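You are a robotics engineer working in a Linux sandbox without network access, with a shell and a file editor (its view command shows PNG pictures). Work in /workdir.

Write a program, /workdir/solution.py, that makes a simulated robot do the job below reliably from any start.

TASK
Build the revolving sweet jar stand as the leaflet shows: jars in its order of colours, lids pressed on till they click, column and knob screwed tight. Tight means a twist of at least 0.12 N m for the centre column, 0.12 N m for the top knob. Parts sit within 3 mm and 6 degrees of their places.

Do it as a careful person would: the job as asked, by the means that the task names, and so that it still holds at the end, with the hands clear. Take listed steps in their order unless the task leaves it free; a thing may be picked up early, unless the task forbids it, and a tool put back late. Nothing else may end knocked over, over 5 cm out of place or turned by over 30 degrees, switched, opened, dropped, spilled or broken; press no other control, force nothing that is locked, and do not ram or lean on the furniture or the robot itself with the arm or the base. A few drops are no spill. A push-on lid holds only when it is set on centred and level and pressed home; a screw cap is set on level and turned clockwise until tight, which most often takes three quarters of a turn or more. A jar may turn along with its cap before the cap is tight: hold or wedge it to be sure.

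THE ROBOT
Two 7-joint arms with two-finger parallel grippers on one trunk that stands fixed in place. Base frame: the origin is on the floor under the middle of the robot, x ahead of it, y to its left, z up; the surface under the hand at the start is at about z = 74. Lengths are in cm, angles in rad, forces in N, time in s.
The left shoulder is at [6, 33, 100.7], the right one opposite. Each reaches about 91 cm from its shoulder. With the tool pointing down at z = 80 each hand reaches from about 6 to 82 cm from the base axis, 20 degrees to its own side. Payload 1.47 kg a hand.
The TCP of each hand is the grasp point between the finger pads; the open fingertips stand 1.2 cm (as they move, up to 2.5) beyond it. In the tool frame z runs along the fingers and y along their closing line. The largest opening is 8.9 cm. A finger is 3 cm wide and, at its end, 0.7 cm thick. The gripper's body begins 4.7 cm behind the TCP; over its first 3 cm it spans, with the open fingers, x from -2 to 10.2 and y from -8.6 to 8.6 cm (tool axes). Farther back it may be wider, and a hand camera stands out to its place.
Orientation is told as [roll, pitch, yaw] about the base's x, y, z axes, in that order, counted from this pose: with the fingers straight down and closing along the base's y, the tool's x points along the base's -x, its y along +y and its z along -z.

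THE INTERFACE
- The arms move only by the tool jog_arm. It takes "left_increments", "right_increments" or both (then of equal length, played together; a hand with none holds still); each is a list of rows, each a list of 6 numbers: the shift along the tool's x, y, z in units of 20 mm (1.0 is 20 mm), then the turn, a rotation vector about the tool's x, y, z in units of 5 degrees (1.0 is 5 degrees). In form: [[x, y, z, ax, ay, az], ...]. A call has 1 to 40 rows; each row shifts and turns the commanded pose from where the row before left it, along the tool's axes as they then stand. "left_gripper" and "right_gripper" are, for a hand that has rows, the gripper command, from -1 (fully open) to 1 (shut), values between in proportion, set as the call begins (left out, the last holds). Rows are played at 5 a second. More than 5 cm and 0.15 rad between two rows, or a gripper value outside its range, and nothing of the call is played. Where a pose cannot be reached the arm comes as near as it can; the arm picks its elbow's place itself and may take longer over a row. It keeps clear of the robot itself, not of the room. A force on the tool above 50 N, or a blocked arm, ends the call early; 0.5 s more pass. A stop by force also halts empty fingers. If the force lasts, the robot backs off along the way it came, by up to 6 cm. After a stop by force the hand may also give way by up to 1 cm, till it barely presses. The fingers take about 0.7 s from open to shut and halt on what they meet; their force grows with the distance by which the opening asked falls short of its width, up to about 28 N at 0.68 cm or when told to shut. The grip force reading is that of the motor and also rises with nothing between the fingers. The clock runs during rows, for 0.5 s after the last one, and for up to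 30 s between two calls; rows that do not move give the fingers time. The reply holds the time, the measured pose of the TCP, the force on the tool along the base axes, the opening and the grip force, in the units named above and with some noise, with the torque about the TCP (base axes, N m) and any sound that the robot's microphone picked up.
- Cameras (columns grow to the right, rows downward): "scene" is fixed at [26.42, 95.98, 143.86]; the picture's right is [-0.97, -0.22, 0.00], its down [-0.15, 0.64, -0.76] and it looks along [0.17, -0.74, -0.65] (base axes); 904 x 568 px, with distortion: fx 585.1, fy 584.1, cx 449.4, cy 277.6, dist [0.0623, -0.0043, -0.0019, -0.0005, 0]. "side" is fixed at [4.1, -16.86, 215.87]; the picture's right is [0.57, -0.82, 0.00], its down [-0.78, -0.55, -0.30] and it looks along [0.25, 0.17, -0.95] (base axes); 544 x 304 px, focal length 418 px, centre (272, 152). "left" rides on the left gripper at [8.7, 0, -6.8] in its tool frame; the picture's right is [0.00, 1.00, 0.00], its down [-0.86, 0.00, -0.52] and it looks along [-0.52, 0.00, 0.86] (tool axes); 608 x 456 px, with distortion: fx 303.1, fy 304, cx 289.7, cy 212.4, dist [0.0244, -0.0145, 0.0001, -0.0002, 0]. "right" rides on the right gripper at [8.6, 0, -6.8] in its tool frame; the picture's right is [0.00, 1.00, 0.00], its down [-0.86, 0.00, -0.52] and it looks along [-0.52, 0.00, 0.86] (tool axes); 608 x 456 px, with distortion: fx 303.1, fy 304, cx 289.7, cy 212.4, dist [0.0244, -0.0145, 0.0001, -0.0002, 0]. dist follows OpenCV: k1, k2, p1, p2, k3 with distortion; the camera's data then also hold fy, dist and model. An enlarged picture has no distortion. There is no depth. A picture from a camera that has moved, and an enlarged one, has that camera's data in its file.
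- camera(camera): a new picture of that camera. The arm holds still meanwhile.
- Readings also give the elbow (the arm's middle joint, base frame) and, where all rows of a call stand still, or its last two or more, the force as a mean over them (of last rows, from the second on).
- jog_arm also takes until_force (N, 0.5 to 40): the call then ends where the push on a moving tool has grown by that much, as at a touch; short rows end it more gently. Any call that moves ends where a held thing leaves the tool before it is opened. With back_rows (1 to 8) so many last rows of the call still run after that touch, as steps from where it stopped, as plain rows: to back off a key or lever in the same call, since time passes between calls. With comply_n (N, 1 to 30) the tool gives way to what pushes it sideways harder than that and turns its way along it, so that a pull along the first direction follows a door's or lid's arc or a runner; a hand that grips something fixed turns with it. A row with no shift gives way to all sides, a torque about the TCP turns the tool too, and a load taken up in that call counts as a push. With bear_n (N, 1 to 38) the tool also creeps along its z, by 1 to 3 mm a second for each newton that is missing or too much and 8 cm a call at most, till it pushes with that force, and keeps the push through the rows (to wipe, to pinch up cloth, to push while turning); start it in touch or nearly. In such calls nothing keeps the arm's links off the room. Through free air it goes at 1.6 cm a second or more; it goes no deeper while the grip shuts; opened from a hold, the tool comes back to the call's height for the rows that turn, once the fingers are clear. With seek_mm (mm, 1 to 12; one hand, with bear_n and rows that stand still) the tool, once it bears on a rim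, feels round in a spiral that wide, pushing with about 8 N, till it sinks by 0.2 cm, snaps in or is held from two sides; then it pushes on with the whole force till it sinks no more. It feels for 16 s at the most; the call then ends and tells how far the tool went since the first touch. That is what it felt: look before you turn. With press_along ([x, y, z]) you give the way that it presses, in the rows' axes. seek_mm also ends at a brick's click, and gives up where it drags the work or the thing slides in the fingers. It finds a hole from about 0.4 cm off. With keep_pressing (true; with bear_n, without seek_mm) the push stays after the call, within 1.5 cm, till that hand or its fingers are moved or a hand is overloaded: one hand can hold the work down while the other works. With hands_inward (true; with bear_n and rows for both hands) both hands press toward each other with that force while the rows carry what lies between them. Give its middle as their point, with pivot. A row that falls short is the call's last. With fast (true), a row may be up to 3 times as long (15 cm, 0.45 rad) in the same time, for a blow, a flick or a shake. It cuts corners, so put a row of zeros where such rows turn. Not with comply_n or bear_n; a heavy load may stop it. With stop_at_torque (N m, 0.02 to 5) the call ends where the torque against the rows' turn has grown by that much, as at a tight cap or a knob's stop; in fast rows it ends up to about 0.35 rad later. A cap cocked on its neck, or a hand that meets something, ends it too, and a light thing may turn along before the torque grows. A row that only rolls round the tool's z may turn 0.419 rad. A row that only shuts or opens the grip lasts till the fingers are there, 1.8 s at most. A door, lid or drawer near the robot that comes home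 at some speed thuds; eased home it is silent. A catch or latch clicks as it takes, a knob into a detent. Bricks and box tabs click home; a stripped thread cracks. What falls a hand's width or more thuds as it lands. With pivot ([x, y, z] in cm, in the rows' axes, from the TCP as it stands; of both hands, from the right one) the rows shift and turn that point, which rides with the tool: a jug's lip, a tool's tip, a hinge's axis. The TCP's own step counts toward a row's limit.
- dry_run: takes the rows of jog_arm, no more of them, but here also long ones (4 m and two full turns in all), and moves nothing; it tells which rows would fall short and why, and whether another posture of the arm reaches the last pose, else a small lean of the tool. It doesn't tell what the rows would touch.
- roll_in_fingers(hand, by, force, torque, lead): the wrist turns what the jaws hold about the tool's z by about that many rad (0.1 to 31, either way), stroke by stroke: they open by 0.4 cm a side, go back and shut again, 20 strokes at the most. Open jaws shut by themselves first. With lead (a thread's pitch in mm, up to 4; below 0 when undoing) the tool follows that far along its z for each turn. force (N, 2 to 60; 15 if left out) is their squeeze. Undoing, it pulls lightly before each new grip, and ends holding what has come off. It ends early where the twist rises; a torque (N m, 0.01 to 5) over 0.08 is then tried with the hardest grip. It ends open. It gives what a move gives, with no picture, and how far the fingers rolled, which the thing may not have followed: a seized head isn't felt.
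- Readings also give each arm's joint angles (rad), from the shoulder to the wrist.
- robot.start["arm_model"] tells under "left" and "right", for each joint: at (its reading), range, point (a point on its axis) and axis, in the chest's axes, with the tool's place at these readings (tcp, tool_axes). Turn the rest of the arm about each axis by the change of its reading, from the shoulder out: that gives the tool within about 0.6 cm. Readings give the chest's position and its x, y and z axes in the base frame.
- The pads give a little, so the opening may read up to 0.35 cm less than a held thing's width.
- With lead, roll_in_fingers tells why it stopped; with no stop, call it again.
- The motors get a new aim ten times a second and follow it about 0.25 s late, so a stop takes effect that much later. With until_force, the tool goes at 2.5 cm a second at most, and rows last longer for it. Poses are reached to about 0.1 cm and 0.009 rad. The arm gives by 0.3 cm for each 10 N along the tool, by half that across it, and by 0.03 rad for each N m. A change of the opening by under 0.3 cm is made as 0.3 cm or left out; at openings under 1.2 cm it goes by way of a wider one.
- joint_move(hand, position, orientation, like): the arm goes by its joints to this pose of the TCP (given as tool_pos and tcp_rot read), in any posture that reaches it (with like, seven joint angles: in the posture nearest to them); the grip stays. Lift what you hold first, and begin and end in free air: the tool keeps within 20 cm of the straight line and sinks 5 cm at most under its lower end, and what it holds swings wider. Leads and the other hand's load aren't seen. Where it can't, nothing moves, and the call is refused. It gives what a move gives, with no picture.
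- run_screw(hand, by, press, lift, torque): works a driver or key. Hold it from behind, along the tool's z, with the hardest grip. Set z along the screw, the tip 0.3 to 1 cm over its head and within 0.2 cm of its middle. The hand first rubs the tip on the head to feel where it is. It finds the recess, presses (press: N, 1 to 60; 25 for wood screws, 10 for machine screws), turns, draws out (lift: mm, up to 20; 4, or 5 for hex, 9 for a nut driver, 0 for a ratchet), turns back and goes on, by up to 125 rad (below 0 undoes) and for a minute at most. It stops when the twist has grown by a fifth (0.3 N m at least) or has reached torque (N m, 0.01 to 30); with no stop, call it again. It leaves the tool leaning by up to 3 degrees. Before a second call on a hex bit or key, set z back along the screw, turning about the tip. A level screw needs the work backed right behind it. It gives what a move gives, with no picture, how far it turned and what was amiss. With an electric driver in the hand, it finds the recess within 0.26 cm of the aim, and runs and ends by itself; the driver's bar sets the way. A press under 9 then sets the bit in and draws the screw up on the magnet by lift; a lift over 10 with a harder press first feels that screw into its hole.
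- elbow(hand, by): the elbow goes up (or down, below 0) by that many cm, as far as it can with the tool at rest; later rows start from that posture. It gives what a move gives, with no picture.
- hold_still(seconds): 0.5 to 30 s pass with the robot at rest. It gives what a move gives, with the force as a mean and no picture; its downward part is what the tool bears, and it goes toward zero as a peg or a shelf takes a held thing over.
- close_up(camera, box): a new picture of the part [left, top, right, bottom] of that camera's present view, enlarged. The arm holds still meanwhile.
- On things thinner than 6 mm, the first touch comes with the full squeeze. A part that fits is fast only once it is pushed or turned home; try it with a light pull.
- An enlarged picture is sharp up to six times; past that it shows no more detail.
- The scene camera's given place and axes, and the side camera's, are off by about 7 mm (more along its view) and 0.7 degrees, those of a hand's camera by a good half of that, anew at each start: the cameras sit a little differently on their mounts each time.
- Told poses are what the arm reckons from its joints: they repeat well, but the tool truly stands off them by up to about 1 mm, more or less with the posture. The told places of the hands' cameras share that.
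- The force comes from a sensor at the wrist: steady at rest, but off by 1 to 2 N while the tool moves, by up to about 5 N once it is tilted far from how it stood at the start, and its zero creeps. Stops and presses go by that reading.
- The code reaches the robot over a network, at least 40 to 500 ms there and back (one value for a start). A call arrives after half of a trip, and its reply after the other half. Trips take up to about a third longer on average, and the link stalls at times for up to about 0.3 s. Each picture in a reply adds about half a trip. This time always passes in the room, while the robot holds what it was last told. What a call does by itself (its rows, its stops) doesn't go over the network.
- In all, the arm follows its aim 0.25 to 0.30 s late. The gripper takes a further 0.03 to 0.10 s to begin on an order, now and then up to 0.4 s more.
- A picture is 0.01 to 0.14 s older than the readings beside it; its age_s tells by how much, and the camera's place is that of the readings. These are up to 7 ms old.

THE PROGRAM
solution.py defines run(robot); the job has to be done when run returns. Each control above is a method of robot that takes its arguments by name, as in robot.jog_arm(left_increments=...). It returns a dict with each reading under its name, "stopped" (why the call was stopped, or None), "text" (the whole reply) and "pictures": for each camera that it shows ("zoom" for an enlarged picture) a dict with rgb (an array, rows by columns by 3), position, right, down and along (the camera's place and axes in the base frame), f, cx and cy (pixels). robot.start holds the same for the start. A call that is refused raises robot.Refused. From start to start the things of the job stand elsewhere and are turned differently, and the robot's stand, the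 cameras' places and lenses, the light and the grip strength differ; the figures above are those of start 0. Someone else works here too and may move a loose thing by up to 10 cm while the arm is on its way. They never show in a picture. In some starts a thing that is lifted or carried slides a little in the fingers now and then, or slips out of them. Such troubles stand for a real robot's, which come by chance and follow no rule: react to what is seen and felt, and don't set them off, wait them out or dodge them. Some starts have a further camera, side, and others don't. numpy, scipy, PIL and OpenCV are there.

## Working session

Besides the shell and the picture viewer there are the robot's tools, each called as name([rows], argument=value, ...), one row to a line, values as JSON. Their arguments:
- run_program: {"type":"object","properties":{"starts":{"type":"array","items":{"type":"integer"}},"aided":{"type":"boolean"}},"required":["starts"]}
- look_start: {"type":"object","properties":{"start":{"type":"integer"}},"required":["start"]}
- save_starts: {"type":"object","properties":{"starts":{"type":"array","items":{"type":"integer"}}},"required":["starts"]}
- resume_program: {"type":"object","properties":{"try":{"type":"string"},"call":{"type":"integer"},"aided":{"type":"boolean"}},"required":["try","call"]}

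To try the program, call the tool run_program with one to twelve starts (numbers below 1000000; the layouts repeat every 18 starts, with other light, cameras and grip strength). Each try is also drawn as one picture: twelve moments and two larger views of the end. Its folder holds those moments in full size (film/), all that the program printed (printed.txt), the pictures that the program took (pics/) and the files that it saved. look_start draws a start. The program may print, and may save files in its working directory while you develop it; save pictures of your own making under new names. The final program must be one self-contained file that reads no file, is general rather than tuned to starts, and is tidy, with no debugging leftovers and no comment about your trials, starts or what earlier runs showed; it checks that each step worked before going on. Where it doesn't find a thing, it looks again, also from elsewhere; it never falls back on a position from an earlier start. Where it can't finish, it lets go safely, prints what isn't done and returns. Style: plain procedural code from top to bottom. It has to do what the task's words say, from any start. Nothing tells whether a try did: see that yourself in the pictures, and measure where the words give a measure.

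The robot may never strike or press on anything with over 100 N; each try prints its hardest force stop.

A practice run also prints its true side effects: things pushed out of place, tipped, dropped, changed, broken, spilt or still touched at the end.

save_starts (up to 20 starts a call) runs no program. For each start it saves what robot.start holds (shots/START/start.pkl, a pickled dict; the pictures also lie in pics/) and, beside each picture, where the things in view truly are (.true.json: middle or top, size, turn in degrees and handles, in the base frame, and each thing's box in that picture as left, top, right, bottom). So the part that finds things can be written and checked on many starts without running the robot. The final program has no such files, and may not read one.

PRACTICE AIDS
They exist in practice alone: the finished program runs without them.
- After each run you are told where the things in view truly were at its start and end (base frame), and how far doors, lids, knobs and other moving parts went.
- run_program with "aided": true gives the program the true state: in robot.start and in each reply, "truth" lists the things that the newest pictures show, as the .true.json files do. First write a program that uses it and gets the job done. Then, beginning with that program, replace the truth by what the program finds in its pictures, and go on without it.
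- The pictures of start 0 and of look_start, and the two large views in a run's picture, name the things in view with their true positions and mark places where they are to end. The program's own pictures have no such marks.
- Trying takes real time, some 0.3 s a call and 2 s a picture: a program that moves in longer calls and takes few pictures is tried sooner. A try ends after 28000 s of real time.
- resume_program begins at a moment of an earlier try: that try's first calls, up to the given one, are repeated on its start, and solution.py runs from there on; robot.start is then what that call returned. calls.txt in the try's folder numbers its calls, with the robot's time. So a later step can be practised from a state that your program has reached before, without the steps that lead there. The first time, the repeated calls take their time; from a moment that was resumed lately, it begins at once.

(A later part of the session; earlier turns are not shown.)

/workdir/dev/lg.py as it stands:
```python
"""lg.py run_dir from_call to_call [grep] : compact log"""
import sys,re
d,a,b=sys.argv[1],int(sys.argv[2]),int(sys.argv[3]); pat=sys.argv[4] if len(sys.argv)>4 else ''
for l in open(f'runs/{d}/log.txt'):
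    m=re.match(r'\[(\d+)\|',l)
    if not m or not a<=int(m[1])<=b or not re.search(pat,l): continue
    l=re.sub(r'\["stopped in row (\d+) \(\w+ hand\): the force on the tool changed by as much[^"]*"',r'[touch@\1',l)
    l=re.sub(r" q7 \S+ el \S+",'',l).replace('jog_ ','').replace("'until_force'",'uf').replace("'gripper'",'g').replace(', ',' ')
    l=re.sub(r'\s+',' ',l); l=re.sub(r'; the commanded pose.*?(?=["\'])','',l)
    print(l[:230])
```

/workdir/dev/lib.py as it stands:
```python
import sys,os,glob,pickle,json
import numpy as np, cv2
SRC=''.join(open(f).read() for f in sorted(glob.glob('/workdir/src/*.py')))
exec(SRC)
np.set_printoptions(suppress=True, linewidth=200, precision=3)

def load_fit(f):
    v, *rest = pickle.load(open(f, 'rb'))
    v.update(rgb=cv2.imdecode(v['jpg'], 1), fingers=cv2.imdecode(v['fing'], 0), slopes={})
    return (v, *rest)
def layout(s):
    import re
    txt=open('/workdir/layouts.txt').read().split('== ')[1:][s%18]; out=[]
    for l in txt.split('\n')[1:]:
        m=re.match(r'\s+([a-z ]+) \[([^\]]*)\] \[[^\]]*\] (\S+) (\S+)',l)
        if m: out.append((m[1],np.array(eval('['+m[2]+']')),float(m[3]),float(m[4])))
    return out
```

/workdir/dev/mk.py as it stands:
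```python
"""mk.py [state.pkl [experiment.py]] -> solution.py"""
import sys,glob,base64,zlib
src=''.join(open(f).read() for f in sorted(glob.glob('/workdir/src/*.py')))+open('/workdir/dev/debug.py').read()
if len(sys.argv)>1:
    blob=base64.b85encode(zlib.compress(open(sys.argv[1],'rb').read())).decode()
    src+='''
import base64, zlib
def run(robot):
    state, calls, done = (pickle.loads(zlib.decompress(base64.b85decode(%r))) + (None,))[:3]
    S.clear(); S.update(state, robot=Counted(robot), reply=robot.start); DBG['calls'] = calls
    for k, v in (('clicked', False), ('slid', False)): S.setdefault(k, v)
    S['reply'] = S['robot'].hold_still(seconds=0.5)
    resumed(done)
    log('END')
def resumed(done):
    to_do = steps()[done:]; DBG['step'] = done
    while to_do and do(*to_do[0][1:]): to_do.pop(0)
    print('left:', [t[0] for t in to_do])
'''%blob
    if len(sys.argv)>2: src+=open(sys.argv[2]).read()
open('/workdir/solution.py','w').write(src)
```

```bash
cd /workdir; cat src/g_build.py; cat dev/debug.py
```

```text
# ---------------------------------------------------------------- the stand

def stand_parts():
    """The foot and the carriers on it, from the bottom up; all else rides on one of them."""
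    return [name for name in ('foot', 'large carrier', 'small carrier') if name == 'foot' or name in S['used']]


def on_axis(level):
    return S['things']['foot']['o'] + LEVELS[level] * EZ


def over_ring(carrier, ring, height, spread=1.0):
    base = S['things'][carrier]
    return base['o'] + base['R'] @ (spread * ring_offsets(carrier)[ring] + height * EZ)


def in_the_way(part, hand):
    return neighbours(part) + ([load(hand)] if S[hand]['load'] else [])


def update_stand(found):
    moved = (middle_of(found) - middle_of(S['things'][found['name']])) * [1, 1, 0]
    for name in stand_parts():
        S['things'][name]['o'] = S['things'][name]['o'] + moved
    S['things'][found['name']] = found


def sight(guide, swing=0.12):
    """Looks at the foot or a carrier with all that is on it, and brings the stand up to date. Says if it saw it."""
    part = S['things'][guide]
    view = look('left', np.vstack([hull_points(piece) for piece in pieces(part)]), 0.5)
    if guide == 'foot':
        found = fit(view, part, [EX, EY], (), 1.0, others=in_the_way(part, 'left'))
    else:
        part = dict(part, R=turn(0.3 * turn_between(part['R'], levelled(part))) @ part['R'])
        found = fit(view, part, [0.1 * EX, 0.1 * EY], [0.15 * EZ, 0.04 * EX, 0.04 * EY], 0.5, swing,
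                    in_the_way(part, 'left'))
    if seen(found):
        update_stand(found)
    return seen(found)


def stand_top():
    return max(posts(S['things'][name])[:, 3].max() for name in stand_parts())


def find_stand():
    """Seeks the stand from above, all round the place where it was."""
    part, steps = S['things'][stand_parts()[-1]], np.arange(-12, 13, 4.0)
    for side in bearing_of(part['o'] - S['left']['shoulder']) + np.array([1.5, -1.5, 0.7, -0.7]):
        for view in view_from('left', (part['o'] + 5 * heading(side)) * [1, 1, 0] + (stand_top() + 17) * EZ, side):
            others = [load('left')] if S['left']['load'] else []
            guesses = [fit(view, dict(part, o=part['o'] + [x, y, 0]), [EX, EY], (), 2.5, others=others)
                       for x in steps for y in steps if np.hypot(x, y) < 13]
            found = max(guesses, key=lambda guess: guess['hits'] * guess['score'])
            if part['name'] != 'foot':
                swing = np.pi / SHAPES[part['kind']]['rings'][0]
                found = fit(view, found, [EX, EY], [0.15 * EZ], 1.0, swing, others)
            if seen(found):
                update_stand(found)
                return
    raise Trouble('the stand was not found')


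def find_spindle():
    """Seeks the stand with the empty hand, then looks at its spindle from close by."""
    find_stand()
    foot = S['things']['foot']
    for side in bearing_of(foot['o'] - S['left']['shoulder']) + np.array([0, 1.5, -1.5]):
        if travel('left', foot['o'] * [1, 1, 0] + (stand_top() + 7) * EZ, tool_axes(side)) and sight('foot'):
            return


def uncover(name):
    """Slides the stand a little aside, once, in case a part lost near it is under the rim. Says if it did."""
    if S['slid'] or 'large carrier' not in S['used'] or name not in S['last seen']:
        return False
    axis, spot, loose = S['things']['foot']['o'], S['last seen'][name], obstacles(*stand_parts())
    if apart(spot, axis) > 25:
        return False
    for side in bearing_of(spot - axis) + np.array([0, .4, -.4, .8, -.8]):
        out, R = heading(side), tool_axes(side, -0.35)
        p = axis + 12.0 * out + (LEVELS['large carrier'] + 1.1) * EZ
        if (np.linalg.norm(loose[:, :2] - (axis - SLIDE * out)[:2], axis=1) - loose[:, 2]).min(initial=99) < 9.9:
            continue
        for hand in ('left', 'right'):
            if np.isfinite(costs(hand, [(p, R)], 6, 6.6, obstacles())[0]) and travel(hand, p + 6 * EZ, R, 6.6, 6):
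                if not move(hand, p, step=0.5, until_force=5) and shift(hand, -3 * out, step=0.2, until_force=2):
                    shift(hand, -SLIDE * out, step=0.3, until_force=25)
                    S['slid'], S['mistakes'] = True, []
                move(hand, p * [1, 1, 0] + pose(hand)[0] * EZ)
                shift(hand, 6 * EZ)
                if S['slid']:
                    find_stand()
                    return True
    return False


def find_foot():
    """Looks at the bare foot from close by, which also tells the table's height."""
    for side in (0.0, 1.2, -1.2, 0.6):
        foot = find('foot')
        R = tool_axes(bearing_of(foot['o'] - S['left']['shoulder']) + side)
        if travel('left', foot['o'] + 16 * EZ, R) and inspect('left', foot):
            view = look('left', hull_points(S['things']['foot']), 0.5)
            foot = fit(view, S['things']['foot'], [EX, EY, EZ], (), 0.5, others=neighbours(foot))
            if not seen(foot):
                continue
            S['table'] = foot['o'][2]
            for part in S['things'].values():
                part.update(resting(part, part['R'], part['o'], 0))
            S['things']['foot'] = foot
            return
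    raise Trouble('the foot was not found')


# ---------------------------------------------------------------- building

def from_stand(name):
    """How far a loose part is from the stand's axis; a lost one counts as nearest."""
    return apart(middle_of(S['things'][name]), S['things']['foot']['o']) if name in S['things'] else 0.0


def unused(kind):
    """The names of the loose parts of this kind, the nearest to the stand first."""
    return sorted([name for name, its_kind, _ in PARTS if its_kind == kind and name not in S['used']], key=from_stand)


def make_room():
    """Moves those parts away that the growing stand would hem in before their turn comes."""
    late = ['knob', *[colour + ' jar' for colour in UPPER_JARS], *unused('lid')[len(LOWER_JARS):]]
    for name in list(S['things']):
        if name not in ('foot', 'large carrier') and from_stand(name) < (SITE if name in late else LOWER_SITE):
            grip = lift(name)
            put_down(grip['hand'], grip['tilt'])


def hover_over(seat, height):
    """Carries the load to this height above its seat, with the hand turned to where it has most room."""
    part, around = load('left'), obstacles()
    yaws = np.arange(-18, 18) * np.pi / 18
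    poses = [pose_for('left', dict(o=seat, R=turn(yaw * EZ) @ levelled(part))) for yaw in yaws]
    around = around[around[:, 3] > seat[2] + GRIPS[part['kind']][1]]
    total = costs('left', poses, height, part['width'] + SLACK, around) + np.abs(yaws) / 20
    for n in np.argsort(total)[:8]:
        if np.isfinite(total[n]) and travel('left', poses[n][0] + height * EZ, poses[n][1], below=height):
            return
    raise Trouble(f"the {part['name']} can't be brought to its place")


def set_in(name, guide, seat_of, entry):
    """Takes a part and lowers it until it bears on its seat, which it enters `entry` higher up. It stays in the hand."""
    hides_stand = 'carrier' in name
    take(name)
    hover_over(seat_of(), entry + 2.5)
    for _ in range(4):
        check_load('left')
        if not hides_stand and not sight(guide):
            find_stand()
            hover_over(seat_of(), entry + 2.5)
            continue
        seat = dict(o=seat_of(), R=levelled(load('left')))
        if -0.8 < ease_in('left', seat, 0.9, entry) < 0.3:
            return
        if shift('left', (seat['o'][2] + entry + 2.5 - load('left')['o'][2]) * EZ, step=0.3, until_force=10):
            raise Trouble(f'the {name} is stuck')
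        if hides_stand:
            put_down('left', 0.0)
            find_spindle()
            break
    raise Trouble(f'the {name} does not go into its place')


def thread_on(name, level, guide):
    """Lowers a part over the spindle onto its level. Returns it as it sits there."""
    entry = min(tip for tip in SPINDLE_TIPS if tip > LEVELS[level]) - LEVELS[level]
    set_in(name, guide, lambda: on_axis(level), entry)
    return dict(load('left'), o=on_axis(level), R=levelled(load('left')))


def leave(part, base, guide, rise, swing=0.12):
    """Lets go of a part that is now built onto `base`, and sees how the stand has come to rest."""
    S['used'].append(part['name'])
    if base:
        carrier = S['things'][base]
        carrier['riders'] = [*carrier.get('riders', ()), into_frame(part, carrier['o'], carrier['R'])]
    else:
        S['things'][part['name']] = part
    let_go('left', rise)
    sight(guide, swing)


def add_bearing(level):
    leave(thread_on(unused('bearing')[0], level, 'foot'), 'foot', 'foot', 9)


def add_carrier(name):
    leave(thread_on(name, name, 'foot'), None, name, 10)


def screw_down(name):
    """Turns the held part clockwise until the twist tells that it is tight. Says if it went home."""
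    turned = 0.0
    while turned < THREAD_TURN[name] + 25:
        reply = act('roll_in_fingers', hand='left', by=31, lead=THREAD_PITCH, torque=TORQUE, force=15)
        turned += max(reply['fingers rolled'], 1.0)
        if 'torque' in str(reply['stopped']):
            if turned > THREAD_TURN[name] - 7:
                return True
            act('roll_in_fingers', hand='left', by=-turned - 1, lead=-THREAD_PITCH, force=30)
            return False
    return False


def add_screw(name, guide):
    part = thread_on(name, name, guide)
    S['left']['load'] = None
    tight = any(screw_down(name) for _ in range(3))
    sunk = THREAD_TURN[name] / (2 * np.pi) * THREAD_PITCH / 10
    leave(dict(part, o=part['o'] - sunk * EZ, R=UPRIGHT), 'foot', guide, 9, np.pi / SHAPES[guide]['rings'][0])
    if not tight:
        raise DeadEnd(f'the {name} does not get tight')


def add_jar(name, carrier, ring):
    def seat_of():
        return over_ring(carrier, ring, 0.3, 1.015) * [1, 1, 0] + (on_axis(carrier)[2] + 0.3) * EZ

    set_in(name, carrier, seat_of, 0.9)
    leave(dict(load('left'), o=over_ring(carrier, ring, 0.3), R=S['things'][carrier]['R']), carrier, carrier, 8)


def add_lid(carrier, ring):
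    S['clicked'] = False
    set_in(unused('lid')[0], carrier, lambda: over_ring(carrier, ring, 5.8), 0.7)
    leave(dict(load('left'), o=over_ring(carrier, ring, 5.8), R=S['things'][carrier]['R']), carrier, carrier, 4)


def press_lid(carrier, ring):
    """Presses on the lid's knob with the shut fingertips, harder each time, until it clicks."""
    def touch():
        return over_ring(carrier, ring, 5.8 + height_of('lid')) + tip_length(0) * EZ

    if apart(pose('left')[0], touch()) > 1.5:
        for side in np.arange(12) * np.pi / 6:
            if travel('left', touch() + 4 * EZ, tool_axes(side), 0.0, 5.0) and sight(carrier):
                break
        else:
            raise Trouble('the lid is out of reach')
    set_fingers('left', 0)
    move('left', touch() + 1.0 * EZ)
    move('left', touch() - 1.2 * EZ, step=0.2, until_force=3)
    for push in (20, 30, 38):
        if not S['clicked']:
            follow('left', [aim('left')] * 8, bear_n=push)
    shift('left', 4 * EZ)
    if not S['clicked']:
        sight(carrier)
        raise Trouble('the lid did not click')


# ---------------------------------------------------------------- the job

def steps():
    """The leaflet's steps in their order: what is done, and how."""
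    def tier(carrier, colours):
        jars = [(f'the {colour} jar', add_jar, colour + ' jar', carrier, n) for n, colour in enumerate(colours)]
        lids = [(f'{what} the lid of the {colour} jar', step, carrier, n) for n, colour in enumerate(colours)
                for what, step in (('setting on', add_lid), ('pressing', press_lid))]
        return jars + lids

    return [('finding the parts', survey), ('finding the foot', find_foot),
            ('the lower bearing', add_bearing, 'lower bearing'), ('making room', make_room),
            ('the large carrier', add_carrier, 'large carrier'), ('the column', add_screw, 'column', 'large carrier'),
            *tier('large carrier', LOWER_JARS),
            ('the upper bearing', add_bearing, 'upper bearing'), ('the small carrier', add_carrier, 'small carrier'),
            ('the knob', add_screw, 'knob', 'small carrier'), *tier('small carrier', UPPER_JARS)]


def recover():
    """Frees both hands after a step that went wrong."""
    for hand in ('left', 'right'):
        if S[hand]['load']:
            part = load(hand)
            tilts = [0.0, *FALLEN.get(part['kind'], {}).get('tilts', [])]
            put_down(hand, min(tilts, key=lambda tilt: abs(tilt - tilt_of(part))))


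def do(step, *arguments):
    """Does a step, with new tries where it goes wrong. Says if it got done."""
    S['failed grips'] = []
    for _ in range(6):
        try:
            recover()
            step(*arguments)
            return True
        except (Trouble, S['robot'].Refused) as trouble:
            print('Trouble:', trouble)
            if isinstance(trouble, DeadEnd):
                break
    return False


def run(robot):
    S.clear()
    S.update({'robot': robot, 'reply': robot.start, 'table': 74.0, 'things': {}, 'used': [], 'mistakes': [],
              'last seen': {}, 'leaflet': np.zeros((0, 4)), 'clicked': False, 'slid': False})
    for hand in ('left', 'right'):
        shoulder = robot.start['arm_model'][hand]['point'][0] @ np.array(robot.start['chest axes'])
        S[hand] = dict(shoulder=robot.start['chest position'] + shoulder, load=None, parked=False)
    to_do = steps()
    while to_do and do(*to_do[0][1:]):
        to_do.pop(0)
    do(park, 'left')
    print('Not done: ' + ', '.join(step[0] for step in to_do) if to_do else 'The stand is built.')


# ======================= DEV ONLY
import pickle, time, traceback
np.set_printoptions(suppress=True, linewidth=200, precision=2)
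DBG = dict(step=0, n=0, calls=0, truth=[], quiet=0, t0=time.time())
_act, _fit, _hand_view, _run, _do, _spot, _recognise = act, fit, hand_view, run, do, spot_missing, recognise
LOG = open('log.txt', 'w')
def log(*a): print('[%d|%.0fs]' % (DBG['calls'], S['reply']['time_s']), *a, file=LOG, flush=True)
class Counted:
    def __init__(s, r): s._r = r
    def __getattr__(s, n):
        v = getattr(s._r, n)
        if n in ('start', 'Refused'): return v
        def f(**k):
            DBG['calls'] += 1
            r = v(**k)
            if r.get('truth'): DBG['truth'] = r['truth']
            if n == 'dry_run' and any('fall short' in key for key in r): log('DRY', r['text'][:300])
            return r
        return f
def act(control, **k):
    r = _act(control, **k)
    h = k.get('hand') or ('left' if 'left_increments' in k else 'right')
    skip = ('time_s', 'left_', 'right_', 'chest', 'left joints allow', 'right joints allow')
    extra = [l for l in r['text'].split('\n') if l and not l.startswith(skip)]
    opts = {a.replace(h + '_', ''): round(b, 2) for a, b in k.items() if 'increments' not in a and a != 'hand'}
    w, e, bend, roll = arm_shape(h, *pose(h))
    log(control[:4], h[0], len(k.get(h + '_increments', [])), opts or '', r[h + '_tool_pos'], r[h + '_tcp_rot'], 'F', r[h + '_force'], 'gap', r[h + '_finger_gap'], 'q7 %.2f/%.2f' % (r[h + '_joint angles'][6], roll), 'el %.0f/%.0f' % (r[h + '_elbow'][2], e[2]), extra or '')
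    return r
def hand_view(hand, picture):
    v = _hand_view(hand, picture); v['call'] = DBG['calls']
    return v
def overlay(view, parts, others=()):
    im = view['rgb'][:, :, ::-1].copy()
    for part, col in parts:
        for u in project(view, outline(view, part, others)[0]):
            cv2.circle(im, tuple(int(a) for a in np.round(u * 8)), 7, col, -1, cv2.LINE_AA, 3)
    return im
def true_error(part):
    key = {'large carrier': 'large', 'small carrier': 'small', 'jar': 'sweet jar'}.get(part['kind'], part['kind'])
    c = [t for t in DBG['truth'] if key in t['name']]
    if not c: return ''
    t = min(c, key=lambda t: np.linalg.norm(t['centre'] - middle_of(part)))
    if np.linalg.norm(t['centre'] - middle_of(part)) > 6: return 'ERR?'
    return 'ERR %s tilt %s yaw %s' % (middle_of(part) - t['centre'], t.get('tilt'), t.get('yaw'))
def fit(view, part, shifts, turns=(), span=1.0, swing=0.0, others=(), pivot=None):
    r = _fit(view, part, shifts, turns, span, swing, others, pivot)
    if DBG['quiet']: return r
    DBG['n'] += 1
    name = 'f%03d_c%d_%s' % (DBG['n'], view.get('call', 0), part['kind'].replace(' ', ''))
    log('fit', name, 'o', r['o'], 'd', r['o'] - part['o'], 'axis', r['R'][:, 2], 'yaw %.1f' % np.degrees(bearing_of(r['R'][:, 0])), 'score %.2f' % r['score'], true_error(r))
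    im = overlay(view, [(r, (255, 0, 0))], others); cv2.putText(im, '%s %.2f' % (name, r['score']), (5, 20), 0, .6, (0, 0, 255), 2)
    cv2.imwrite(name + '.jpg', im, [cv2.IMWRITE_JPEG_QUALITY, 80])
    pickle.dump((dict({k: v for k, v in view.items() if k not in ('rgb', 'slopes', 'fingers')}, gap=gap(view['hand']), truth=DBG['truth'], jpg=cv2.imencode('.jpg', view['rgb'], [cv2.IMWRITE_JPEG_QUALITY, 95])[1], fing=cv2.imencode('.png', view['fingers'])[1]), part, shifts, turns, span, swing, others, pivot, r), open(name + '.pkl', 'wb'))
    return r
def recognise(view, part, spot):
    DBG['quiet'] += 1; r = _recognise(view, part, spot); DBG['quiet'] -= 1
    if not DBG['quiet']: log('recognise', r['o'], r['R'][:, 2], 'score %.2f' % r['score'])
    return r
def spot_missing(views):
    before = set(S['things'])
    DBG['quiet'] += 1; _spot(views); DBG['quiet'] -= 1
    log('SPOTTED', ' | '.join('%s %.0f,%.0f %.2f' % (n, *p['o'][:2], p['score']) for n, p in S['things'].items() if n not in before), 'MISSING', [n for n, _, _ in PARTS if n not in S['things'] and n not in S['used']])
    for v in views:
        pickle.dump({k: x for k, x in v.items() if k != 'slopes'}, open('w%03d.pkl' % v['call'], 'wb')) if len(views) == 1 else None
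_check_load = check_load
def check_load(hand):
    a = S[hand]['load']; w0 = load(hand); _check_load(hand); b = S[hand]['load']
    log('LOAD', a['name'], 'slid(tool)', middle_of(b) - middle_of(a), 'rot', turn_between(a['R'], b['R']), 'before', true_error(w0), 'after', true_error(load(hand)))
_lose = lose
def lose(part, *a):
    log('LOSE', part['name'], part['o'], S['reply'].get('heard'), 'since lift %.1f' % (S['reply']['time_s'] - DBG.get('lift', 0))); _lose(part, *a)
_pick_up = pick_up
def pick_up(grip):
    log('GRIP', grip['part']['name'], grip['hand'], np.array(grip['way']), grip['ready'], grip['tilt'], 'cost %.2f' % grip['cost'])
    try: _pick_up(grip)
    finally: DBG['lift'] = S['reply']['time_s']
def do(step, *a):
    log('STEP', step.__name__, a, 'real %.0fs cpu %.0fs' % (time.time() - DBG['t0'], time.process_time()))
    pickle.dump(({k: v for k, v in S.items() if k not in ('robot', 'reply')}, DBG['calls'], DBG['step']), open('state_%04d.pkl' % DBG['calls'], 'wb')); DBG['step'] += 1
    def wrapped(*a):
        try: step(*a)
        except Exception as e:
            log('TROUBLE', repr(e)); raise
    return _do(wrapped, *a)
def run(robot):
    _run(Counted(robot))
    log('END real %.0fs' % (time.time() - DBG['t0']))
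```

```bash
cd /workdir; cat dev/t_survey.py | head -40; time python3 dev/t_survey.py $(dirname $(ls runs/*/survey.pkl | head -4)) 2>&1 | cut -c1-220 | tail -30; cat layouts.txt | cut -c1-200 | head -20
```

```text
exec(open('dev/lib.py').read())
import time
tops=[]
for d in sys.argv[1:]:
    s=int(d.split('start')[1].strip('/'))
    V=pickle.load(open(d+'/survey.pkl','rb'))['views']
    S.clear(); S.update(left={},right={},table=74.0,things={},mistakes=[],used=[],leaflet=np.zeros((0,4)),**{'last seen':{}})
    t=time.time(); spot_missing(V); LF=spot_leaflet(V); t=time.time()-t
    T=layout(s); msg=[]
    key={'foot':'foot','large carrier':'large','small carrier':'small','column':'column','knob':'knob','lid':'lid','bearing':'bearing'}
    for name,kind,colour in PARTS:
        p=S['things'].get(name)
        if not p: msg.append('MISSING '+name); continue
        c=[t_ for t_ in T if (key.get(kind) or colour) in t_[0]]; c=min(c,key=lambda t_:apart(t_[1],middle_of(p))); e=apart(c[1],middle_of(p))
        ang='' if upright(p) else ' a%.0f'%np.degrees(wrap(bearing_of(p['R'][:,2])-np.radians(c[2]-90)))
        msg.append('%s %.2f/%.2f%s%s'%(name[:3],p['score'],p['merit'],' ERR%.1f'%e if e>.5 and kind!='lid' else '',ang))
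    print(s,'%.0fs'%t,len(LF),' | '.join(msg))
    im=np.zeros((600,400,3),np.uint8); best=np.full((600,400),1e9)
    X,Y=np.meshgrid(10+np.arange(400)*.25,100-np.arange(600)*.25)
    for v in V:
        f=laid_flat(v); cells=((np.dstack([X,Y])-f['spots'][0,0,:2])/CELL).astype(np.float32)
        dd=np.hypot(X-v['C'][0],Y-v['C'][1])+1e6*(cv2.remap(f['shown'].astype(np.uint8),cells,None,0)==0); k=dd<best; best[k]=dd[k]; im[k]=cv2.remap(f['rgb'],cells,None,1)[k][:,::-1]
    for p in S['things'].values():
        for x,y,r,_ in posts(p): cv2.circle(im,(int((x-10)*4),int((100-y)*4)),int(r*4),(255,0,0),1)
    for x,y,r,z in LF: cv2.circle(im,(int((x-10)*4),int((100-y)*4)),1,(0,0,255),-1)
    tops.append(im)
while len(tops)%4: tops.append(0*tops[0])
cv2.imwrite('v/s.jpg',np.vstack([np.hstack(tops[i:i+4]) for i in range(0,len(tops),4)]))
1 31s 219 foo 0.84/1.28 | lar 0.79/1.26 | sma 0.78/1.20 | red 0.60/0.98 | yel 0.56/0.92 | gre 0.58/0.97 | pur 0.42/0.80 | ora 0.60/0.89 | blu 0.49/0.84 | col 0.80/1.16 a90 | kno 0.82/1.17 a-3 | lid 0.81/1.28 | lid 0.82/1
2 29s 104 foo 0.82/1.26 | lar 0.82/1.26 | sma 0.90/1.32 | red 0.50/0.91 | yel 0.50/0.91 | gre 0.51/0.92 | pur 0.57/0.90 | ora 0.58/0.95 | blu 0.42/0.80 | col 0.58/0.97 a90 | kno 0.77/1.15 a-1 | lid 0.99/1.47 | lid 0.91/1
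3 28s 121 foo 0.86/1.30 | lar 0.78/1.23 | sma 0.84/1.23 | red 0.54/0.91 | yel 0.60/0.98 | gre 0.52/0.93 | pur 0.52/0.84 | ora 0.61/0.96 | blu 0.65/1.04 | col 0.77/1.00 a91 | kno 0.68/1.03 a2 | lid 0.96/1.42 | lid 0.89/1.
4 25s 231 foo 0.82/1.27 | lar 0.79/1.26 | sma 0.83/1.25 | red 0.53/0.94 | yel 0.61/0.94 | gre 0.50/0.86 | pur 0.59/0.90 | ora 0.59/0.94 | blu 0.55/0.92 | col 0.84/1.20 a90 | kno 0.83/1.21 a2 | lid 0.90/1.39 | lid 0.92/1.
== 0 [47.72, 23.95, 100.04] [0.002, 0.0, 0.0] [43.42, -16.04, 106.06] [-0.002, -0.002, 0.0] [-0.02, -0.04, 100.7] [('scene', (568, 904, 3), 585.1, [26.42, 95.98, 143.86]), ('right', (456, 608, 3), 303
    blue sweet jar [53.7, -29.5, 77.1] [5.2, 5.2, 6.2] -105.0 0 [74.0, 80.2] {}
    centre column [58.3, 21.0, 80.3] [3.2, 3.2, 12.6] -90.0 0 [74.0, 86.6] {}
    green sweet jar [41.3, 55.4, 77.1] [5.2, 5.2, 6.2] 166.0 0 [74.0, 80.2] {}
    jar lid [32.5, 21.7, 75.3] [4.7, 4.7, 2.6] 115.0 0 [74.0, 76.6] {}
    jar lid [66.2, 32.1, 75.3] [4.7, 4.7, 2.6] -67.0 0 [74.0, 76.6] {}
    jar stand foot [46.5, 16.5, 77.8] [14.4, 14.4, 7.6] -102.0 0 [74.0, 81.6] {}
    large jar carrier [47.5, 39.1, 75.5] [18.8, 18.8, 3.0] -96.0 0 [74.0, 77.0] {}
    orange sweet jar [30.7, 37.8, 77.1] [5.2, 5.2, 6.2] -112.0 0 [74.0, 80.2] {}
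    purple sweet jar [30.4, -32.6, 77.1] [5.2, 5.2, 6.2] 35.0 0 [74.0, 80.2] {}
    red sweet jar [50.2, 61.9, 77.1] [5.2, 5.2, 6.2] 146.0 0 [74.0, 80.2] {}
    small jar carrier [56.5, -10.9, 75.5] [17.0, 17.0, 3.0] 96.0 0 [74.0, 77.0] {}
    thrust bearing [44.5, 2.7, 74.5] [3.0, 3.0, 1.0] 79.0 0 [74.0, 75.0] {}
    thrust bearing [66.9, 23.0, 74.5] [3.0, 3.0, 1.0] -74.0 0 [74.0, 75.0] {}
    top knob [60.6, 13.3, 75.3] [2.8, 2.7, 3.5] -28.0 90 [74.0, 76.7] {}
    white sweet jar [30.1, -12.9, 77.1] [5.2, 5.2, 6.2] -152.0 0 [74.0, 80.2] {}
    yellow sweet jar [42.4, -10.6, 77.1] [5.2, 5.2, 6.2] -84.0 0 [74.0, 80.2] {}
== 1 [40.94, 21.6, 107.42] [0.002, 0.005, 0.002] [37.66, -10.71, 109.6] [0.0, 0.0, 0.0] [0.02, -0.0, 100.7] [('scene', (568, 904, 3), 765.1, [-18.09, 126.38, 166.17]), ('right', (456, 608, 3), 303.1, 
    blue sweet jar [31.1, -21.4, 77.1] [5.2, 5.2, 6.2] -91.0 0 [74.0, 80.2] {}
    centre column [55.1, 21.0, 75.6] [3.2, 3.2, 12.6] 74.0 90 [74.0, 77.2] {}
real	1m54.026s
user	1m53.536s
sys	0m0.383s
```

```bash
cd /workdir; (python3 dev/t_survey.py $(dirname $(ls runs/*/survey.pkl)) > v/survey_check.txt 2>&1 &) ; python3 dev/mk.py; python3 -c "import ast;ast.parse(open('solution.py').read())"; cat dev/audit.py | head -40; ls runs/*/survey.pkl | wc -l
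```

```text
"""audit.py run_prefix : what was not nominal"""
import sys,re,glob,numpy as np
for d in sorted(glob.glob('/workdir/runs/%s*'%sys.argv[1]),key=lambda d:int(d.split('start')[1])):
    out=[];step='';low={};pushes=[]
    for l in open(d+'/log.txt'):
        m=re.match(r'\[(\d+)\|\d+s\] (.*)',l)
        if not m: continue
        c,t=m[1],m[2]
        if t.startswith('STEP'): step=re.sub(r"[()',]|carrier|add_",'',t[5:t.index('real')]).strip()
        elif t.startswith('TROUBLE'): out.append(f'{c} T:{t[17:60]}')
        elif t.startswith('LOSE'): out.append(f"{c} lose {t[5:t.index('[')]}")
        elif t.startswith('DRY'): out.append(f'{c} dry')
        elif 'comply_n' in t or 'seek_mm' in t: out.append(f"{c} {'seek' if 'seek_mm' in t else 'comply'}({step})")
        elif t.startswith('LOAD'):
            s=np.array(re.search(r'slid\(tool\) \[([^\]]*)',t)[1].split(),float); r=np.array(re.search(r'rot \[([^\]]*)',t)[1].split(),float)
            if abs(s).max()>.2 or abs(r).max()>.06: out.append(f"{c} slid {t[5:t.index('slid')]}{s}{abs(r).max()}")
        elif t.startswith('GRIP') and step=='make_room': out.append(f"{c} room {t[5:t.index('[')]}")
        elif t.startswith('roll'):
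            out.append('R%s'%re.search(r'fingers rolled: ([-\d.]+)',t)[1]+('t' if 'torque' in t.split('el ')[-1] else ''))
        elif t.startswith('fit'):
            k=t.split()[1].split('_')[2]; sc=float(re.search(r'score (\S+)',t)[1])
            if sc<.45 and (k,c) not in low: low[k,c]=1; out.append(f'{c} low {k} {sc}')
        m=re.search(r' F \[([^\]]*)\]',t)
        if m and 'bear_n' not in t:
            F=np.linalg.norm(np.array(m[1].split(','),float))
            if F>8: out.append(f'{c} F{F:.0f}')
    print(d.split('/')[-1],' | '.join(out))
8
```

run_program(starts=[24,26,27,28,29,31,32,33,34,35,40,47], aided=true)

```text
start 24: the program ran to its end; ended at 1298 s after 562 calls; force stops 0; side effects: none; picture: runs/027_start24/film.png
truly, at the start (base frame, cm): jar stand foot middle [41.3, 18.5, 77.8], turned 90.0 degrees; thrust bearing middle [45.6, 4.9, 74.5], turned -39.0 degrees; large jar carrier middle [42.4, 37.2, 75.5], turned -91.0 degrees; red sweet jar middle [47.2, 62.0, 77.1], turned 19.0 degrees; yellow sweet jar middle [25.8, -6.5, 77.1], turned -139.0 degrees; green sweet jar middle [35.4, 56.4, 77.1], turned 77.0 degrees; purple sweet jar middle [39.6, -32.9, 77.1], turned -31.0 degrees; thrust bearing middle [53.9, 11.7, 74.5], turned -175.0 degrees; small jar carrier middle [43.9, -11.4, 75.5], turned -2.0 degrees; orange sweet jar middle [26.5, 37.9, 77.1], turned -147.0 degrees; blue sweet jar middle [28.8, -16.2, 77.1], turned -33.0 degrees; white sweet jar middle [53.4, -31.6, 77.1], turned 93.0 degrees; centre column middle [56.9, 21.1, 75.6], turned 169.0 degrees; top knob middle [62.5, 34.1, 75.3], turned -28.0 degrees; jar lid middle [30.5, 66.6, 75.3], turned 178.0 degrees; jar lid middle [27.1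, 26.7, 75.3], turned 141.0 degrees
truly, at the end (base frame, cm): jar stand foot middle [41.3, 18.4, 77.8], turned 90.0 degrees; thrust bearing middle [41.3, 18.4, 76.9], turned -36.0 degrees; large jar carrier middle [41.3, 18.4, 78.9], turned -87.0 degrees; red sweet jar middle [45.4, 23.1, 80.9], turned 34.0 degrees; yellow sweet jar middle [36.7, 22.5, 80.9], turned 85.0 degrees; green sweet jar middle [37.1, 13.9, 80.9], turned -48.0 degrees; purple sweet jar middle [45.9, 14.3, 80.9], turned -87.0 degrees; thrust bearing middle [41.3, 18.4, 88.5], turned -175.0 degrees; small jar carrier middle [41.3, 18.5, 90.5], turned -3.0 degrees; orange sweet jar middle [46.0, 21.0, 92.5], turned -147.0 degrees; blue sweet jar middle [37.0, 21.3, 92.5], turned -64.0 degrees; white sweet jar middle [41.1, 13.1, 92.5], turned 149.0 degrees; centre column middle [41.3, 18.4, 86.9], turned 20.0 degrees; top knob middle [41.3, 18.4, 93.9], turned -13.0 degrees; jar lid middle [41.1, 13.1, 96.1], turned 148.0 degrees; jar lid middle [36.7, 22.5, 84.5], turned 138.0 degrees
Trouble: the lid 2 was not where the fingers went
The stand is built.

start 26: the simulator could not run this start; take another

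start 27: the simulator could not run this start; take another

start 28: the program ran to its end; ended at 1090 s after 490 calls; force stops 0; side effects: none; picture: runs/027_start28/film.png
truly, at the start (base frame, cm): jar stand foot middle [45.1, 22.6, 77.8], turned -97.0 degrees; thrust bearing middle [65.6, 33.1, 74.5], turned 85.0 degrees; large jar carrier middle [48.2, 42.6, 75.5], turned -89.0 degrees; red sweet jar middle [57.5, 58.4, 77.1], turned 84.0 degrees; yellow sweet jar middle [32.0, -26.6, 77.1], turned -151.0 degrees; green sweet jar middle [31.5, 53.8, 77.1], turned 19.0 degrees; purple sweet jar middle [52.8, -24.6, 77.1], turned 105.0 degrees; thrust bearing middle [28.5, 20.7, 74.5], turned -95.0 degrees; small jar carrier middle [45.5, -7.7, 75.5], turned -88.0 degrees; orange sweet jar middle [30.7, 42.8, 77.1], turned -69.0 degrees; blue sweet jar middle [30.4, -16.4, 77.1], turned -65.0 degrees; white sweet jar middle [59.6, -8.3, 77.1], turned 79.0 degrees; centre column middle [63.6, 42.8, 75.6], turned -47.0 degrees; top knob middle [47.5, 10.5, 75.3], turned 170.0 degrees; jar lid middle [47.4, 65.0, 75.3], turned 94.0 degrees; jar lid middle [31.1, 31.0, 75.3], turned -131.0 degrees
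truly, at the end (base frame, cm): jar stand foot middle [45.1, 22.6, 77.8], turned -97.0 degrees; large jar carrier middle [45.1, 22.7, 78.9], turned -87.0 degrees; red sweet jar middle [49.1, 27.3, 80.9], turned 108.0 degrees; yellow sweet jar middle [40.6, 26.8, 80.9], turned 77.0 degrees; green sweet jar middle [40.9, 18.2, 80.9], turned -116.0 degrees; purple sweet jar middle [49.7, 18.6, 80.9], turned -39.0 degrees; thrust bearing middle [45.1, 22.6, 76.9], turned -94.0 degrees; small jar carrier middle [45.0, 22.7, 90.5], turned -51.0 degrees; orange sweet jar middle [44.2, 27.9, 92.5], turned -179.0 degrees; blue sweet jar middle [40.9, 19.4, 92.5], turned -16.0 degrees; white sweet jar middle [50.0, 20.8, 92.5], turned -2.0 degrees; centre column middle [45.1, 22.6, 86.9], turned -23.0 degrees; top knob middle [45.1, 22.6, 93.9], turned -11.0 degrees; jar lid middle [44.2, 27.9, 96.1], turned 96.0 degrees; jar lid middle [40.6, 26.8, 84.5], turned 4.0 degrees; jar lid middle [49.1, 27.3, 84.5], turned -20.0 degrees
Trouble: the lid 2 slipped out of the fingers
The stand is built.

start 29: the simulator could not run this start; take another

start 31: the program ran to its end; ended at 1417 s after 567 calls; force stops 0; side effects: none; picture: runs/027_start31/film.png
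truly, at the start (base frame, cm): jar stand foot middle [50.1, 17.9, 77.8], turned -98.0 degrees; thrust bearing middle [62.2, 22.2, 74.5], turned 155.0 degrees; large jar carrier middle [54.2, 40.7, 75.5], turned -94.0 degrees; red sweet jar middle [37.0, 54.2, 77.1], turned -88.0 degrees; yellow sweet jar middle [33.7, -8.9, 77.1], turned 166.0 degrees; green sweet jar middle [39.2, 64.7, 77.1], turned 103.0 degrees; purple sweet jar middle [44.7, -31.6, 77.1], turned 81.0 degrees; thrust bearing middle [77.2, 26.1, 74.5], turned 46.0 degrees; small jar carrier middle [51.4, -4.8, 75.5], turned -99.0 degrees; orange sweet jar middle [39.3, 43.6, 77.1], turned 2.0 degrees; blue sweet jar middle [37.6, -20.7, 77.1], turned -54.0 degrees; white sweet jar middle [53.5, -23.9, 77.1], turned -73.0 degrees; centre column middle [67.5, 3.6, 75.6], turned 57.0 degrees; top knob middle [69.0, -10.2, 75.3], turned -40.0 degrees; jar lid middle [68.1, 56.2, 75.3], turned -88.0 degrees; jar lid middle [33.6, 33.8, 75.3], turned 30.0 degrees
truly, at the end (base frame, cm): jar stand foot middle [50.1, 17.9, 77.8], turned -98.0 degrees; thrust bearing middle [50.1, 17.9, 76.9], turned 155.0 degrees; large jar carrier middle [50.1, 17.9, 78.9], turned -97.0 degrees; red sweet jar middle [54.8, 21.8, 80.9], turned 144.0 degrees; yellow sweet jar middle [46.3, 22.8, 80.9], turned -104.0 degrees; green sweet jar middle [45.2, 14.1, 80.9], turned -66.0 degrees; purple sweet jar middle [53.8, 13.0, 80.9], turned 156.0 degrees; thrust bearing middle [50.1, 17.9, 88.5], turned 105.0 degrees; small jar carrier middle [50.1, 18.0, 90.5], turned -103.0 degrees; orange sweet jar middle [53.7, 21.8, 92.5], turned 22.0 degrees; blue sweet jar middle [45.1, 19.2, 92.5], turned -64.0 degrees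; white sweet jar middle [51.6, 12.8, 92.5], turned 158.0 degrees; centre column middle [50.1, 17.9, 86.9], turned -116.0 degrees; top knob middle [50.1, 17.9, 93.9], turned -147.0 degrees; jar lid middle [45.1, 19.2, 96.1], turned -87.0 degrees; jar lid middle [53.8, 13.0, 84.5], turned -120.0 degrees
Trouble: the purple jar slipped out of the fingers
The stand is built.

start 32: the simulator could not run this start; take another

start 33: the program ran to its end; ended at 1203 s after 521 calls; force stops 0; side effects: none; picture: runs/027_start33/film.png
truly, at the start (base frame, cm): jar stand foot middle [52.9, 19.5, 77.8], turned -101.0 degrees; thrust bearing middle [78.1, 34.3, 74.5], turned 177.0 degrees; large jar carrier middle [51.6, 44.5, 75.5], turned 174.0 degrees; red sweet jar middle [44.6, 60.4, 77.1], turned -100.0 degrees; yellow sweet jar middle [33.7, -1.9, 77.1], turned -87.0 degrees; green sweet jar middle [62.9, 65.9, 77.1], turned 84.0 degrees; purple sweet jar middle [67.8, -12.1, 77.1], turned -83.0 degrees; thrust bearing middle [68.0, 34.5, 74.5], turned -93.0 degrees; small jar carrier middle [50.6, -0.9, 75.5], turned -77.0 degrees; orange sweet jar middle [33.3, 40.3, 77.1], turned -89.0 degrees; blue sweet jar middle [36.4, -29.0, 77.1], turned -130.0 degrees; white sweet jar middle [38.2, -16.4, 77.1], turned -138.0 degrees; centre column middle [66.6, 13.4, 75.6], turned -104.0 degrees; top knob middle [71.9, 1.4, 75.3], turned 132.0 degrees; jar lid middle [35.9, 63.0, 75.3], turned 43.0 degrees; jar lid middle [34.5, 32.7, 75.3], turned -90.0 degrees
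truly, at the end (base frame, cm): jar stand foot middle [52.8, 19.6, 77.8], turned -103.0 degrees; thrust bearing middle [52.9, 19.6, 88.5], turned 114.0 degrees; large jar carrier middle [52.8, 19.6, 78.9], turned 172.0 degrees; red sweet jar middle [57.7, 23.4, 80.9], turned -32.0 degrees; yellow sweet jar middle [49.2, 24.5, 80.9], turned -23.0 degrees; green sweet jar middle [47.9, 15.9, 80.9], turned -25.0 degrees; purple sweet jar middle [56.6, 14.7, 80.9], turned -71.0 degrees; thrust bearing middle [52.8, 19.6, 76.9], turned -90.0 degrees; small jar carrier middle [52.8, 19.6, 90.5], turned -79.0 degrees; orange sweet jar middle [54.6, 24.6, 92.5], turned -55.0 degrees; blue sweet jar middle [47.7, 18.7, 92.5], turned -118.0 degrees; white sweet jar middle [56.3, 15.7, 92.5], turned 175.0 degrees; centre column middle [52.8, 19.6, 86.9], turned 75.0 degrees; top knob middle [52.8, 19.6, 93.9], turned 148.0 degrees; jar lid middle [56.3, 15.7, 96.1], turned 24.0 degrees; jar lid middle [56.6, 14.7, 84.5], turned -100.0 degrees
Trouble: the lid 2 was not where the fingers went
The stand is built.

start 34: the simulator could not run this start; take another

start 35: the simulator could not run this start; take another

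start 40: the program ran to its end; ended at 1189 s after 500 calls; force stops 0; side effects: none; picture: runs/027_start40/film.png
truly, at the start (base frame, cm): jar stand foot middle [41.1, 25.2, 77.8], turned -56.0 degrees; thrust bearing middle [53.1, 64.5, 74.5], turned -168.0 degrees; large jar carrier middle [43.3, 48.5, 75.5], turned -90.0 degrees; red sweet jar middle [46.3, 63.0, 77.1], turned 28.0 degrees; yellow sweet jar middle [23.9, 10.4, 77.1], turned 28.0 degrees; green sweet jar middle [25.3, 59.0, 77.1], turned -87.0 degrees; purple sweet jar middle [27.5, -15.6, 77.1], turned -33.0 degrees; thrust bearing middle [57.2, 13.9, 74.5], turned 39.0 degrees; small jar carrier middle [41.1, 0.5, 75.5], turned -89.0 degrees; orange sweet jar middle [27.4, 50.6, 77.1], turned -94.0 degrees; blue sweet jar middle [62.1, -5.0, 77.1], turned 57.0 degrees; white sweet jar middle [39.7, -22.5, 77.1], turned 99.0 degrees; centre column middle [59.5, 43.5, 75.6], turned -48.0 degrees; top knob middle [25.9, 30.6, 75.3], turned -59.0 degrees; jar lid middle [64.8, 55.6, 75.3], turned 9.0 degrees; jar lid middle [35.5, 67.6, 75.3], turned 94.0 degrees
truly, at the end (base frame, cm): jar stand foot middle [41.0, 25.2, 77.8], turned -56.0 degrees; thrust bearing middle [41.1, 25.2, 88.5], turned -168.0 degrees; large jar carrier middle [41.0, 25.3, 78.9], turned -88.0 degrees; red sweet jar middle [45.1, 29.8, 80.9], turned 110.0 degrees; yellow sweet jar middle [36.5, 29.5, 80.9], turned 102.0 degrees; green sweet jar middle [36.9, 20.8, 80.9], turned 80.0 degrees; purple sweet jar middle [45.6, 21.1, 80.9], turned -59.0 degrees; thrust bearing middle [41.1, 25.2, 76.9], turned 40.0 degrees; small jar carrier middle [41.0, 25.3, 90.5], turned -106.0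 degrees; orange sweet jar middle [44.8, 29.0, 92.5], turned -83.0 degrees; blue sweet jar middle [36.0, 26.7, 92.5], turned 179.0 degrees; white sweet jar middle [42.3, 20.1, 92.5], turned 22.0 degrees; top knob middle [41.0, 25.2, 93.9], turned 135.0 degrees; jar lid middle [45.6, 21.1, 84.5], turned -10.0 degrees; jar lid middle [36.0, 26.7, 96.1], turned 97.0 degrees; jar lid middle [36.9, 20.8, 84.5], turned -15.0 degrees
The stand is built.

start 47: the program ran to its end; ended at 1516 s after 632 calls; force stops 0; side effects: none; picture: runs/027_start47/film.png
truly, at the start (base frame, cm): jar stand foot middle [53.1, 11.4, 77.8], turned -83.0 degrees; thrust bearing middle [70.2, 62.7, 74.5], turned -161.0 degrees; large jar carrier middle [55.7, 41.7, 75.5], turned -94.0 degrees; red sweet jar middle [48.2, 69.4, 77.1], turned 76.0 degrees; yellow sweet jar middle [40.1, -27.6, 77.1], turned 27.0 degrees; green sweet jar middle [39.9, 51.7, 77.1], turned -171.0 degrees; purple sweet jar middle [76.7, -33.0, 77.1], turned 7.0 degrees; thrust bearing middle [74.6, -9.6, 74.5], turned 3.0 degrees; small jar carrier middle [58.3, -8.5, 75.5], turned -90.0 degrees; orange sweet jar middle [41.1, 37.9, 77.1], turned -83.0 degrees; blue sweet jar middle [44.3, -4.2, 77.1], turned -19.0 degrees; white sweet jar middle [62.4, -36.7, 77.1], turned -29.0 degrees; centre column middle [78.6, 40.0, 75.6], turned 157.0 degrees; top knob middle [70.5, 5.0, 75.3], turned -154.0 degrees; jar lid middle [56.7, 56.1, 75.3], turned -101.0 degrees; jar lid middle [40.4, 27.6, 75.3], turned 178.0 degrees
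truly, at the end (base frame, cm): jar stand foot middle [53.1, 11.4, 77.8], turned -83.0 degrees; thrust bearing middle [53.1, 11.4, 88.5], turned -158.0 degrees; large jar carrier middle [53.1, 11.4, 78.9], turned -111.0 degrees; red sweet jar middle [58.5, 14.0, 80.9], turned 67.0 degrees; yellow sweet jar middle [50.5, 16.9, 80.9], turned 105.0 degrees; green sweet jar middle [47.4, 9.0, 80.9], turned 40.0 degrees; purple sweet jar middle [55.5, 5.8, 80.9], turned -166.0 degrees; small jar carrier middle [53.0, 11.4, 90.5], turned -88.0 degrees; orange sweet jar middle [55.6, 16.1, 92.5], turned -60.0 degrees; blue sweet jar middle [47.9, 11.2, 92.5], turned -16.0 degrees; white sweet jar middle [55.8, 6.9, 92.5], turned -86.0 degrees; centre column middle [53.1, 11.4, 86.9], turned -82.0 degrees; top knob middle [53.1, 11.4, 93.9], turned -175.0 degrees; jar lid middle [55.6, 16.1, 96.1], turned -98.0 degrees; jar lid middle [47.4, 9.0, 84.5], turned -59.0 degrees; jar lid middle [55.5, 5.8, 84.5], turned -136.0 degrees
Trouble: the bearing 1 was not where the fingers went
Trouble: the bearing 1 was not where the fingers went
Trouble: the bearing 1 was not where the fingers went
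The stand is built.
```

```bash
cd /workdir; ls -d runs/027*; grep -c . v/survey_check.txt; grep -o "MISSING [a-z 0-9]*\|[a-z]* [0-9./]* ERR[0-9.]*" v/survey_check.txt; python3 dev/audit.py 027 | cut -c1-1200; df -h /workdir | tail -1; free -g
```

```text
runs/027_start24
runs/027_start26
runs/027_start27
runs/027_start28
runs/027_start29
runs/027_start31
runs/027_start32
runs/027_start33
runs/027_start34
runs/027_start35
runs/027_start40
runs/027_start47
8
whi 0.58/0.96 ERR0.9
027_start24 49 room lid 4 left  | R18.85 | R0.017t | 203 comply(jar purple jar large  3) | 259 lose lid 2  | 259 T:the lid 2 was not where the fingers went') | 300 comply(lid large  2) | R18.85 | R15.708 | R3.194t | 413 slid orange jar [ 0.05 -0.03 -0.22]0.03 | 526 comply(lid small  1)
027_start26 
027_start27 
027_start28 49 room knob left  | R18.675 | R0.017t | R17.453 | R15.533 | R4.52t | 463 lose lid 2  | 463 T:the lid 2 slipped out of the fingers')
027_start29 
027_start31 62 comply(large) | R18.675 | R0.017t | 178 lose purple jar  | 178 T:the purple jar slipped out of the fingers') | 214 comply(jar purple jar large  3) | 236 comply(lid large  0) | R18.675 | R15.708 | R3.194t | 512 comply(lid small  1)
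027_start32 
027_start33 72 dry | 73 dry | R18.605t | 308 comply(bearing upper bearing) | R18.675 | R15.533 | R3.194t | 442 lose lid 2  | 442 T:the lid 2 was not where the fingers went')
027_start34 
027_start35 
027_start40 61 comply(large) | R18.675t | 248 comply(lid large  2) | 312 comply(small) | 316 low smallcarrier 0.36 | 316 slid small carrier [ 0.01  0.07 -0.11]0.09 | 317 comply(small) | 326 dry | 327 dry | 356 slid knob [-0.15 -0.03  0.33]0.04 | R19.897 | R15.708 | R1.902t
027_start47 55 lose bearing 1  | 55 T:the bearing 1 was not where the fingers wen | 69 lose bearing 1  | 69 T:the bearing 1 was not where the fingers wen | 83 lose bearing 1  | 83 T:the bearing 1 was not where the fingers wen | R18.85 | R0.017t | 203 slid green jar [-0.05  0.04  0.85]0.02 | 207 slid green jar [ 0.14 -0.09  1.55]0.06 | 209 slid green jar [-0.16  0.03 -1.58]0.03 | 213 slid green jar [0.1  0.   1.22]0.04 | 215 slid green jar [-0.18  0.03 -0.96]0.01 | 258 comply(jar purple jar large  3) | 280 comply(lid large  0) | 396 comply(bearing upper bearing) | R19.548 | R15.708 | R2.618t | 488 low jar 0.13 | 488 lose blue jar 
/dev/vda        252G  4.6G   77G   6% /
               total        used        free      shared  buff/cache   available
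Mem:               3           0           3           0           0           3
Swap:              0           0           0
```

```bash
cd /workdir; for s in 26 27 29 32 34 35; do echo == $s; ls runs/027_start$s | wc -l; tail -2 runs/027_start$s/log.txt | cut -c1-250; cat runs/027_start$s/printed.txt 2>/dev/null | tail -3; done; for s in 24 28 31 33 40 47; do tail -1 runs/027_start$s/log.txt; done
```

```text
== 26
5
[21|36s] jog_ l 15 {'gripper': -1.0} [48.0, 44.96, 107.84] [0.0, 0.007, -1.574] F [-0.2, 0.1, 0.3] gap 8.88 q7 1.33/1.29 el 130/130 
[24|40s] jog_ l 14 {'gripper': -1.0} [47.95, 20.99, 108.13] [-0.002, -0.003, -1.573] F [0.1, 0.3, -0.1] gap 8.88 q7 1.84/1.85 el 130/130 
== 27
5
[22|36s] jog_ l 15 {'gripper': -1.0} [47.96, 45.03, 108.19] [-0.004, -0.006, -1.569] F [0.0, 0.3, 0.0] gap 8.88 q7 1.31/1.29 el 130/130 
[25|39s] jog_ l 14 {'gripper': -1.0} [47.95, 21.03, 108.0] [0.007, 0.002, -1.576] F [-0.1, 0.2, 0.0] gap 8.88 q7 1.82/1.85 el 130/131 
== 29
5
[21|37s] jog_ l 15 {'gripper': -1.0} [48.03, 44.95, 107.95] [0.0, 0.002, -1.572] F [-0.1, 0.0, -0.2] gap 8.89 q7 1.34/1.29 el 130/130 
[24|41s] jog_ l 14 {'gripper': -1.0} [48.06, 20.97, 107.99] [0.002, 0.003, -1.572] F [0.0, 0.3, 0.0] gap 8.89 q7 1.85/1.85 el 130/130 
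== 32
5
[21|34s] jog_ l 15 {'gripper': -1.0} [48.01, 45.0, 107.92] [-0.002, 0.0, -1.571] F [0.2, 0.3, -0.1] gap 8.87 q7 1.37/1.29 el 130/130 
[24|38s] jog_ l 14 {'gripper': -1.0} [48.04, 20.98, 108.1] [-0.002, 0.002, -1.571] F [0.1, 0.0, -0.1] gap 8.87 q7 1.88/1.85 el 130/130 
== 34
5
[21|34s] jog_ l 15 {'gripper': -1.0} [47.93, 44.99, 107.84] [-0.002, 0.001, -1.574] F [0.1, -0.2, 0.1] gap 8.88 q7 1.33/1.29 el 130/130 
[24|38s] jog_ l 14 {'gripper': -1.0} [48.17, 20.96, 108.01] [-0.002, 0.004, -1.565] F [-0.1, 0.0, 0.1] gap 8.88 q7 1.85/1.86 el 130/130 
== 35
5
[21|35s] jog_ l 15 {'gripper': -1.0} [48.11, 45.03, 107.91] [0.002, 0.001, -1.572] F [0.1, 0.1, 0.1] gap 8.88 q7 1.37/1.29 el 130/130 
[24|39s] jog_ l 14 {'gripper': -1.0} [48.12, 21.03, 108.02] [0.002, 0.0, -1.571] F [0.1, 0.1, 0.1] gap 8.88 q7 1.88/1.85 el 130/130 
[562|1298s] END real 2846s
[490|1090s] END real 2551s
[567|1416s] END real 2902s
[521|1203s] END real 2721s
[500|1189s] END real 2718s
[632|1516s] END real 3015s
```

```bash
cd /workdir; python3 dev/lg.py runs/027_start47 44 100 | cut -c1-230
```

```text
Traceback (most recent call last):
  File "/workdir/dev/lg.py", line 4, in <module>
    for l in open(f'runs/{d}/log.txt'):
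             ~~~~^^^^^^^^^^^^^^^^^^^^^
FileNotFoundError: [Errno 2] No such file or directory: 'runs/runs/027_start47/log.txt'
```

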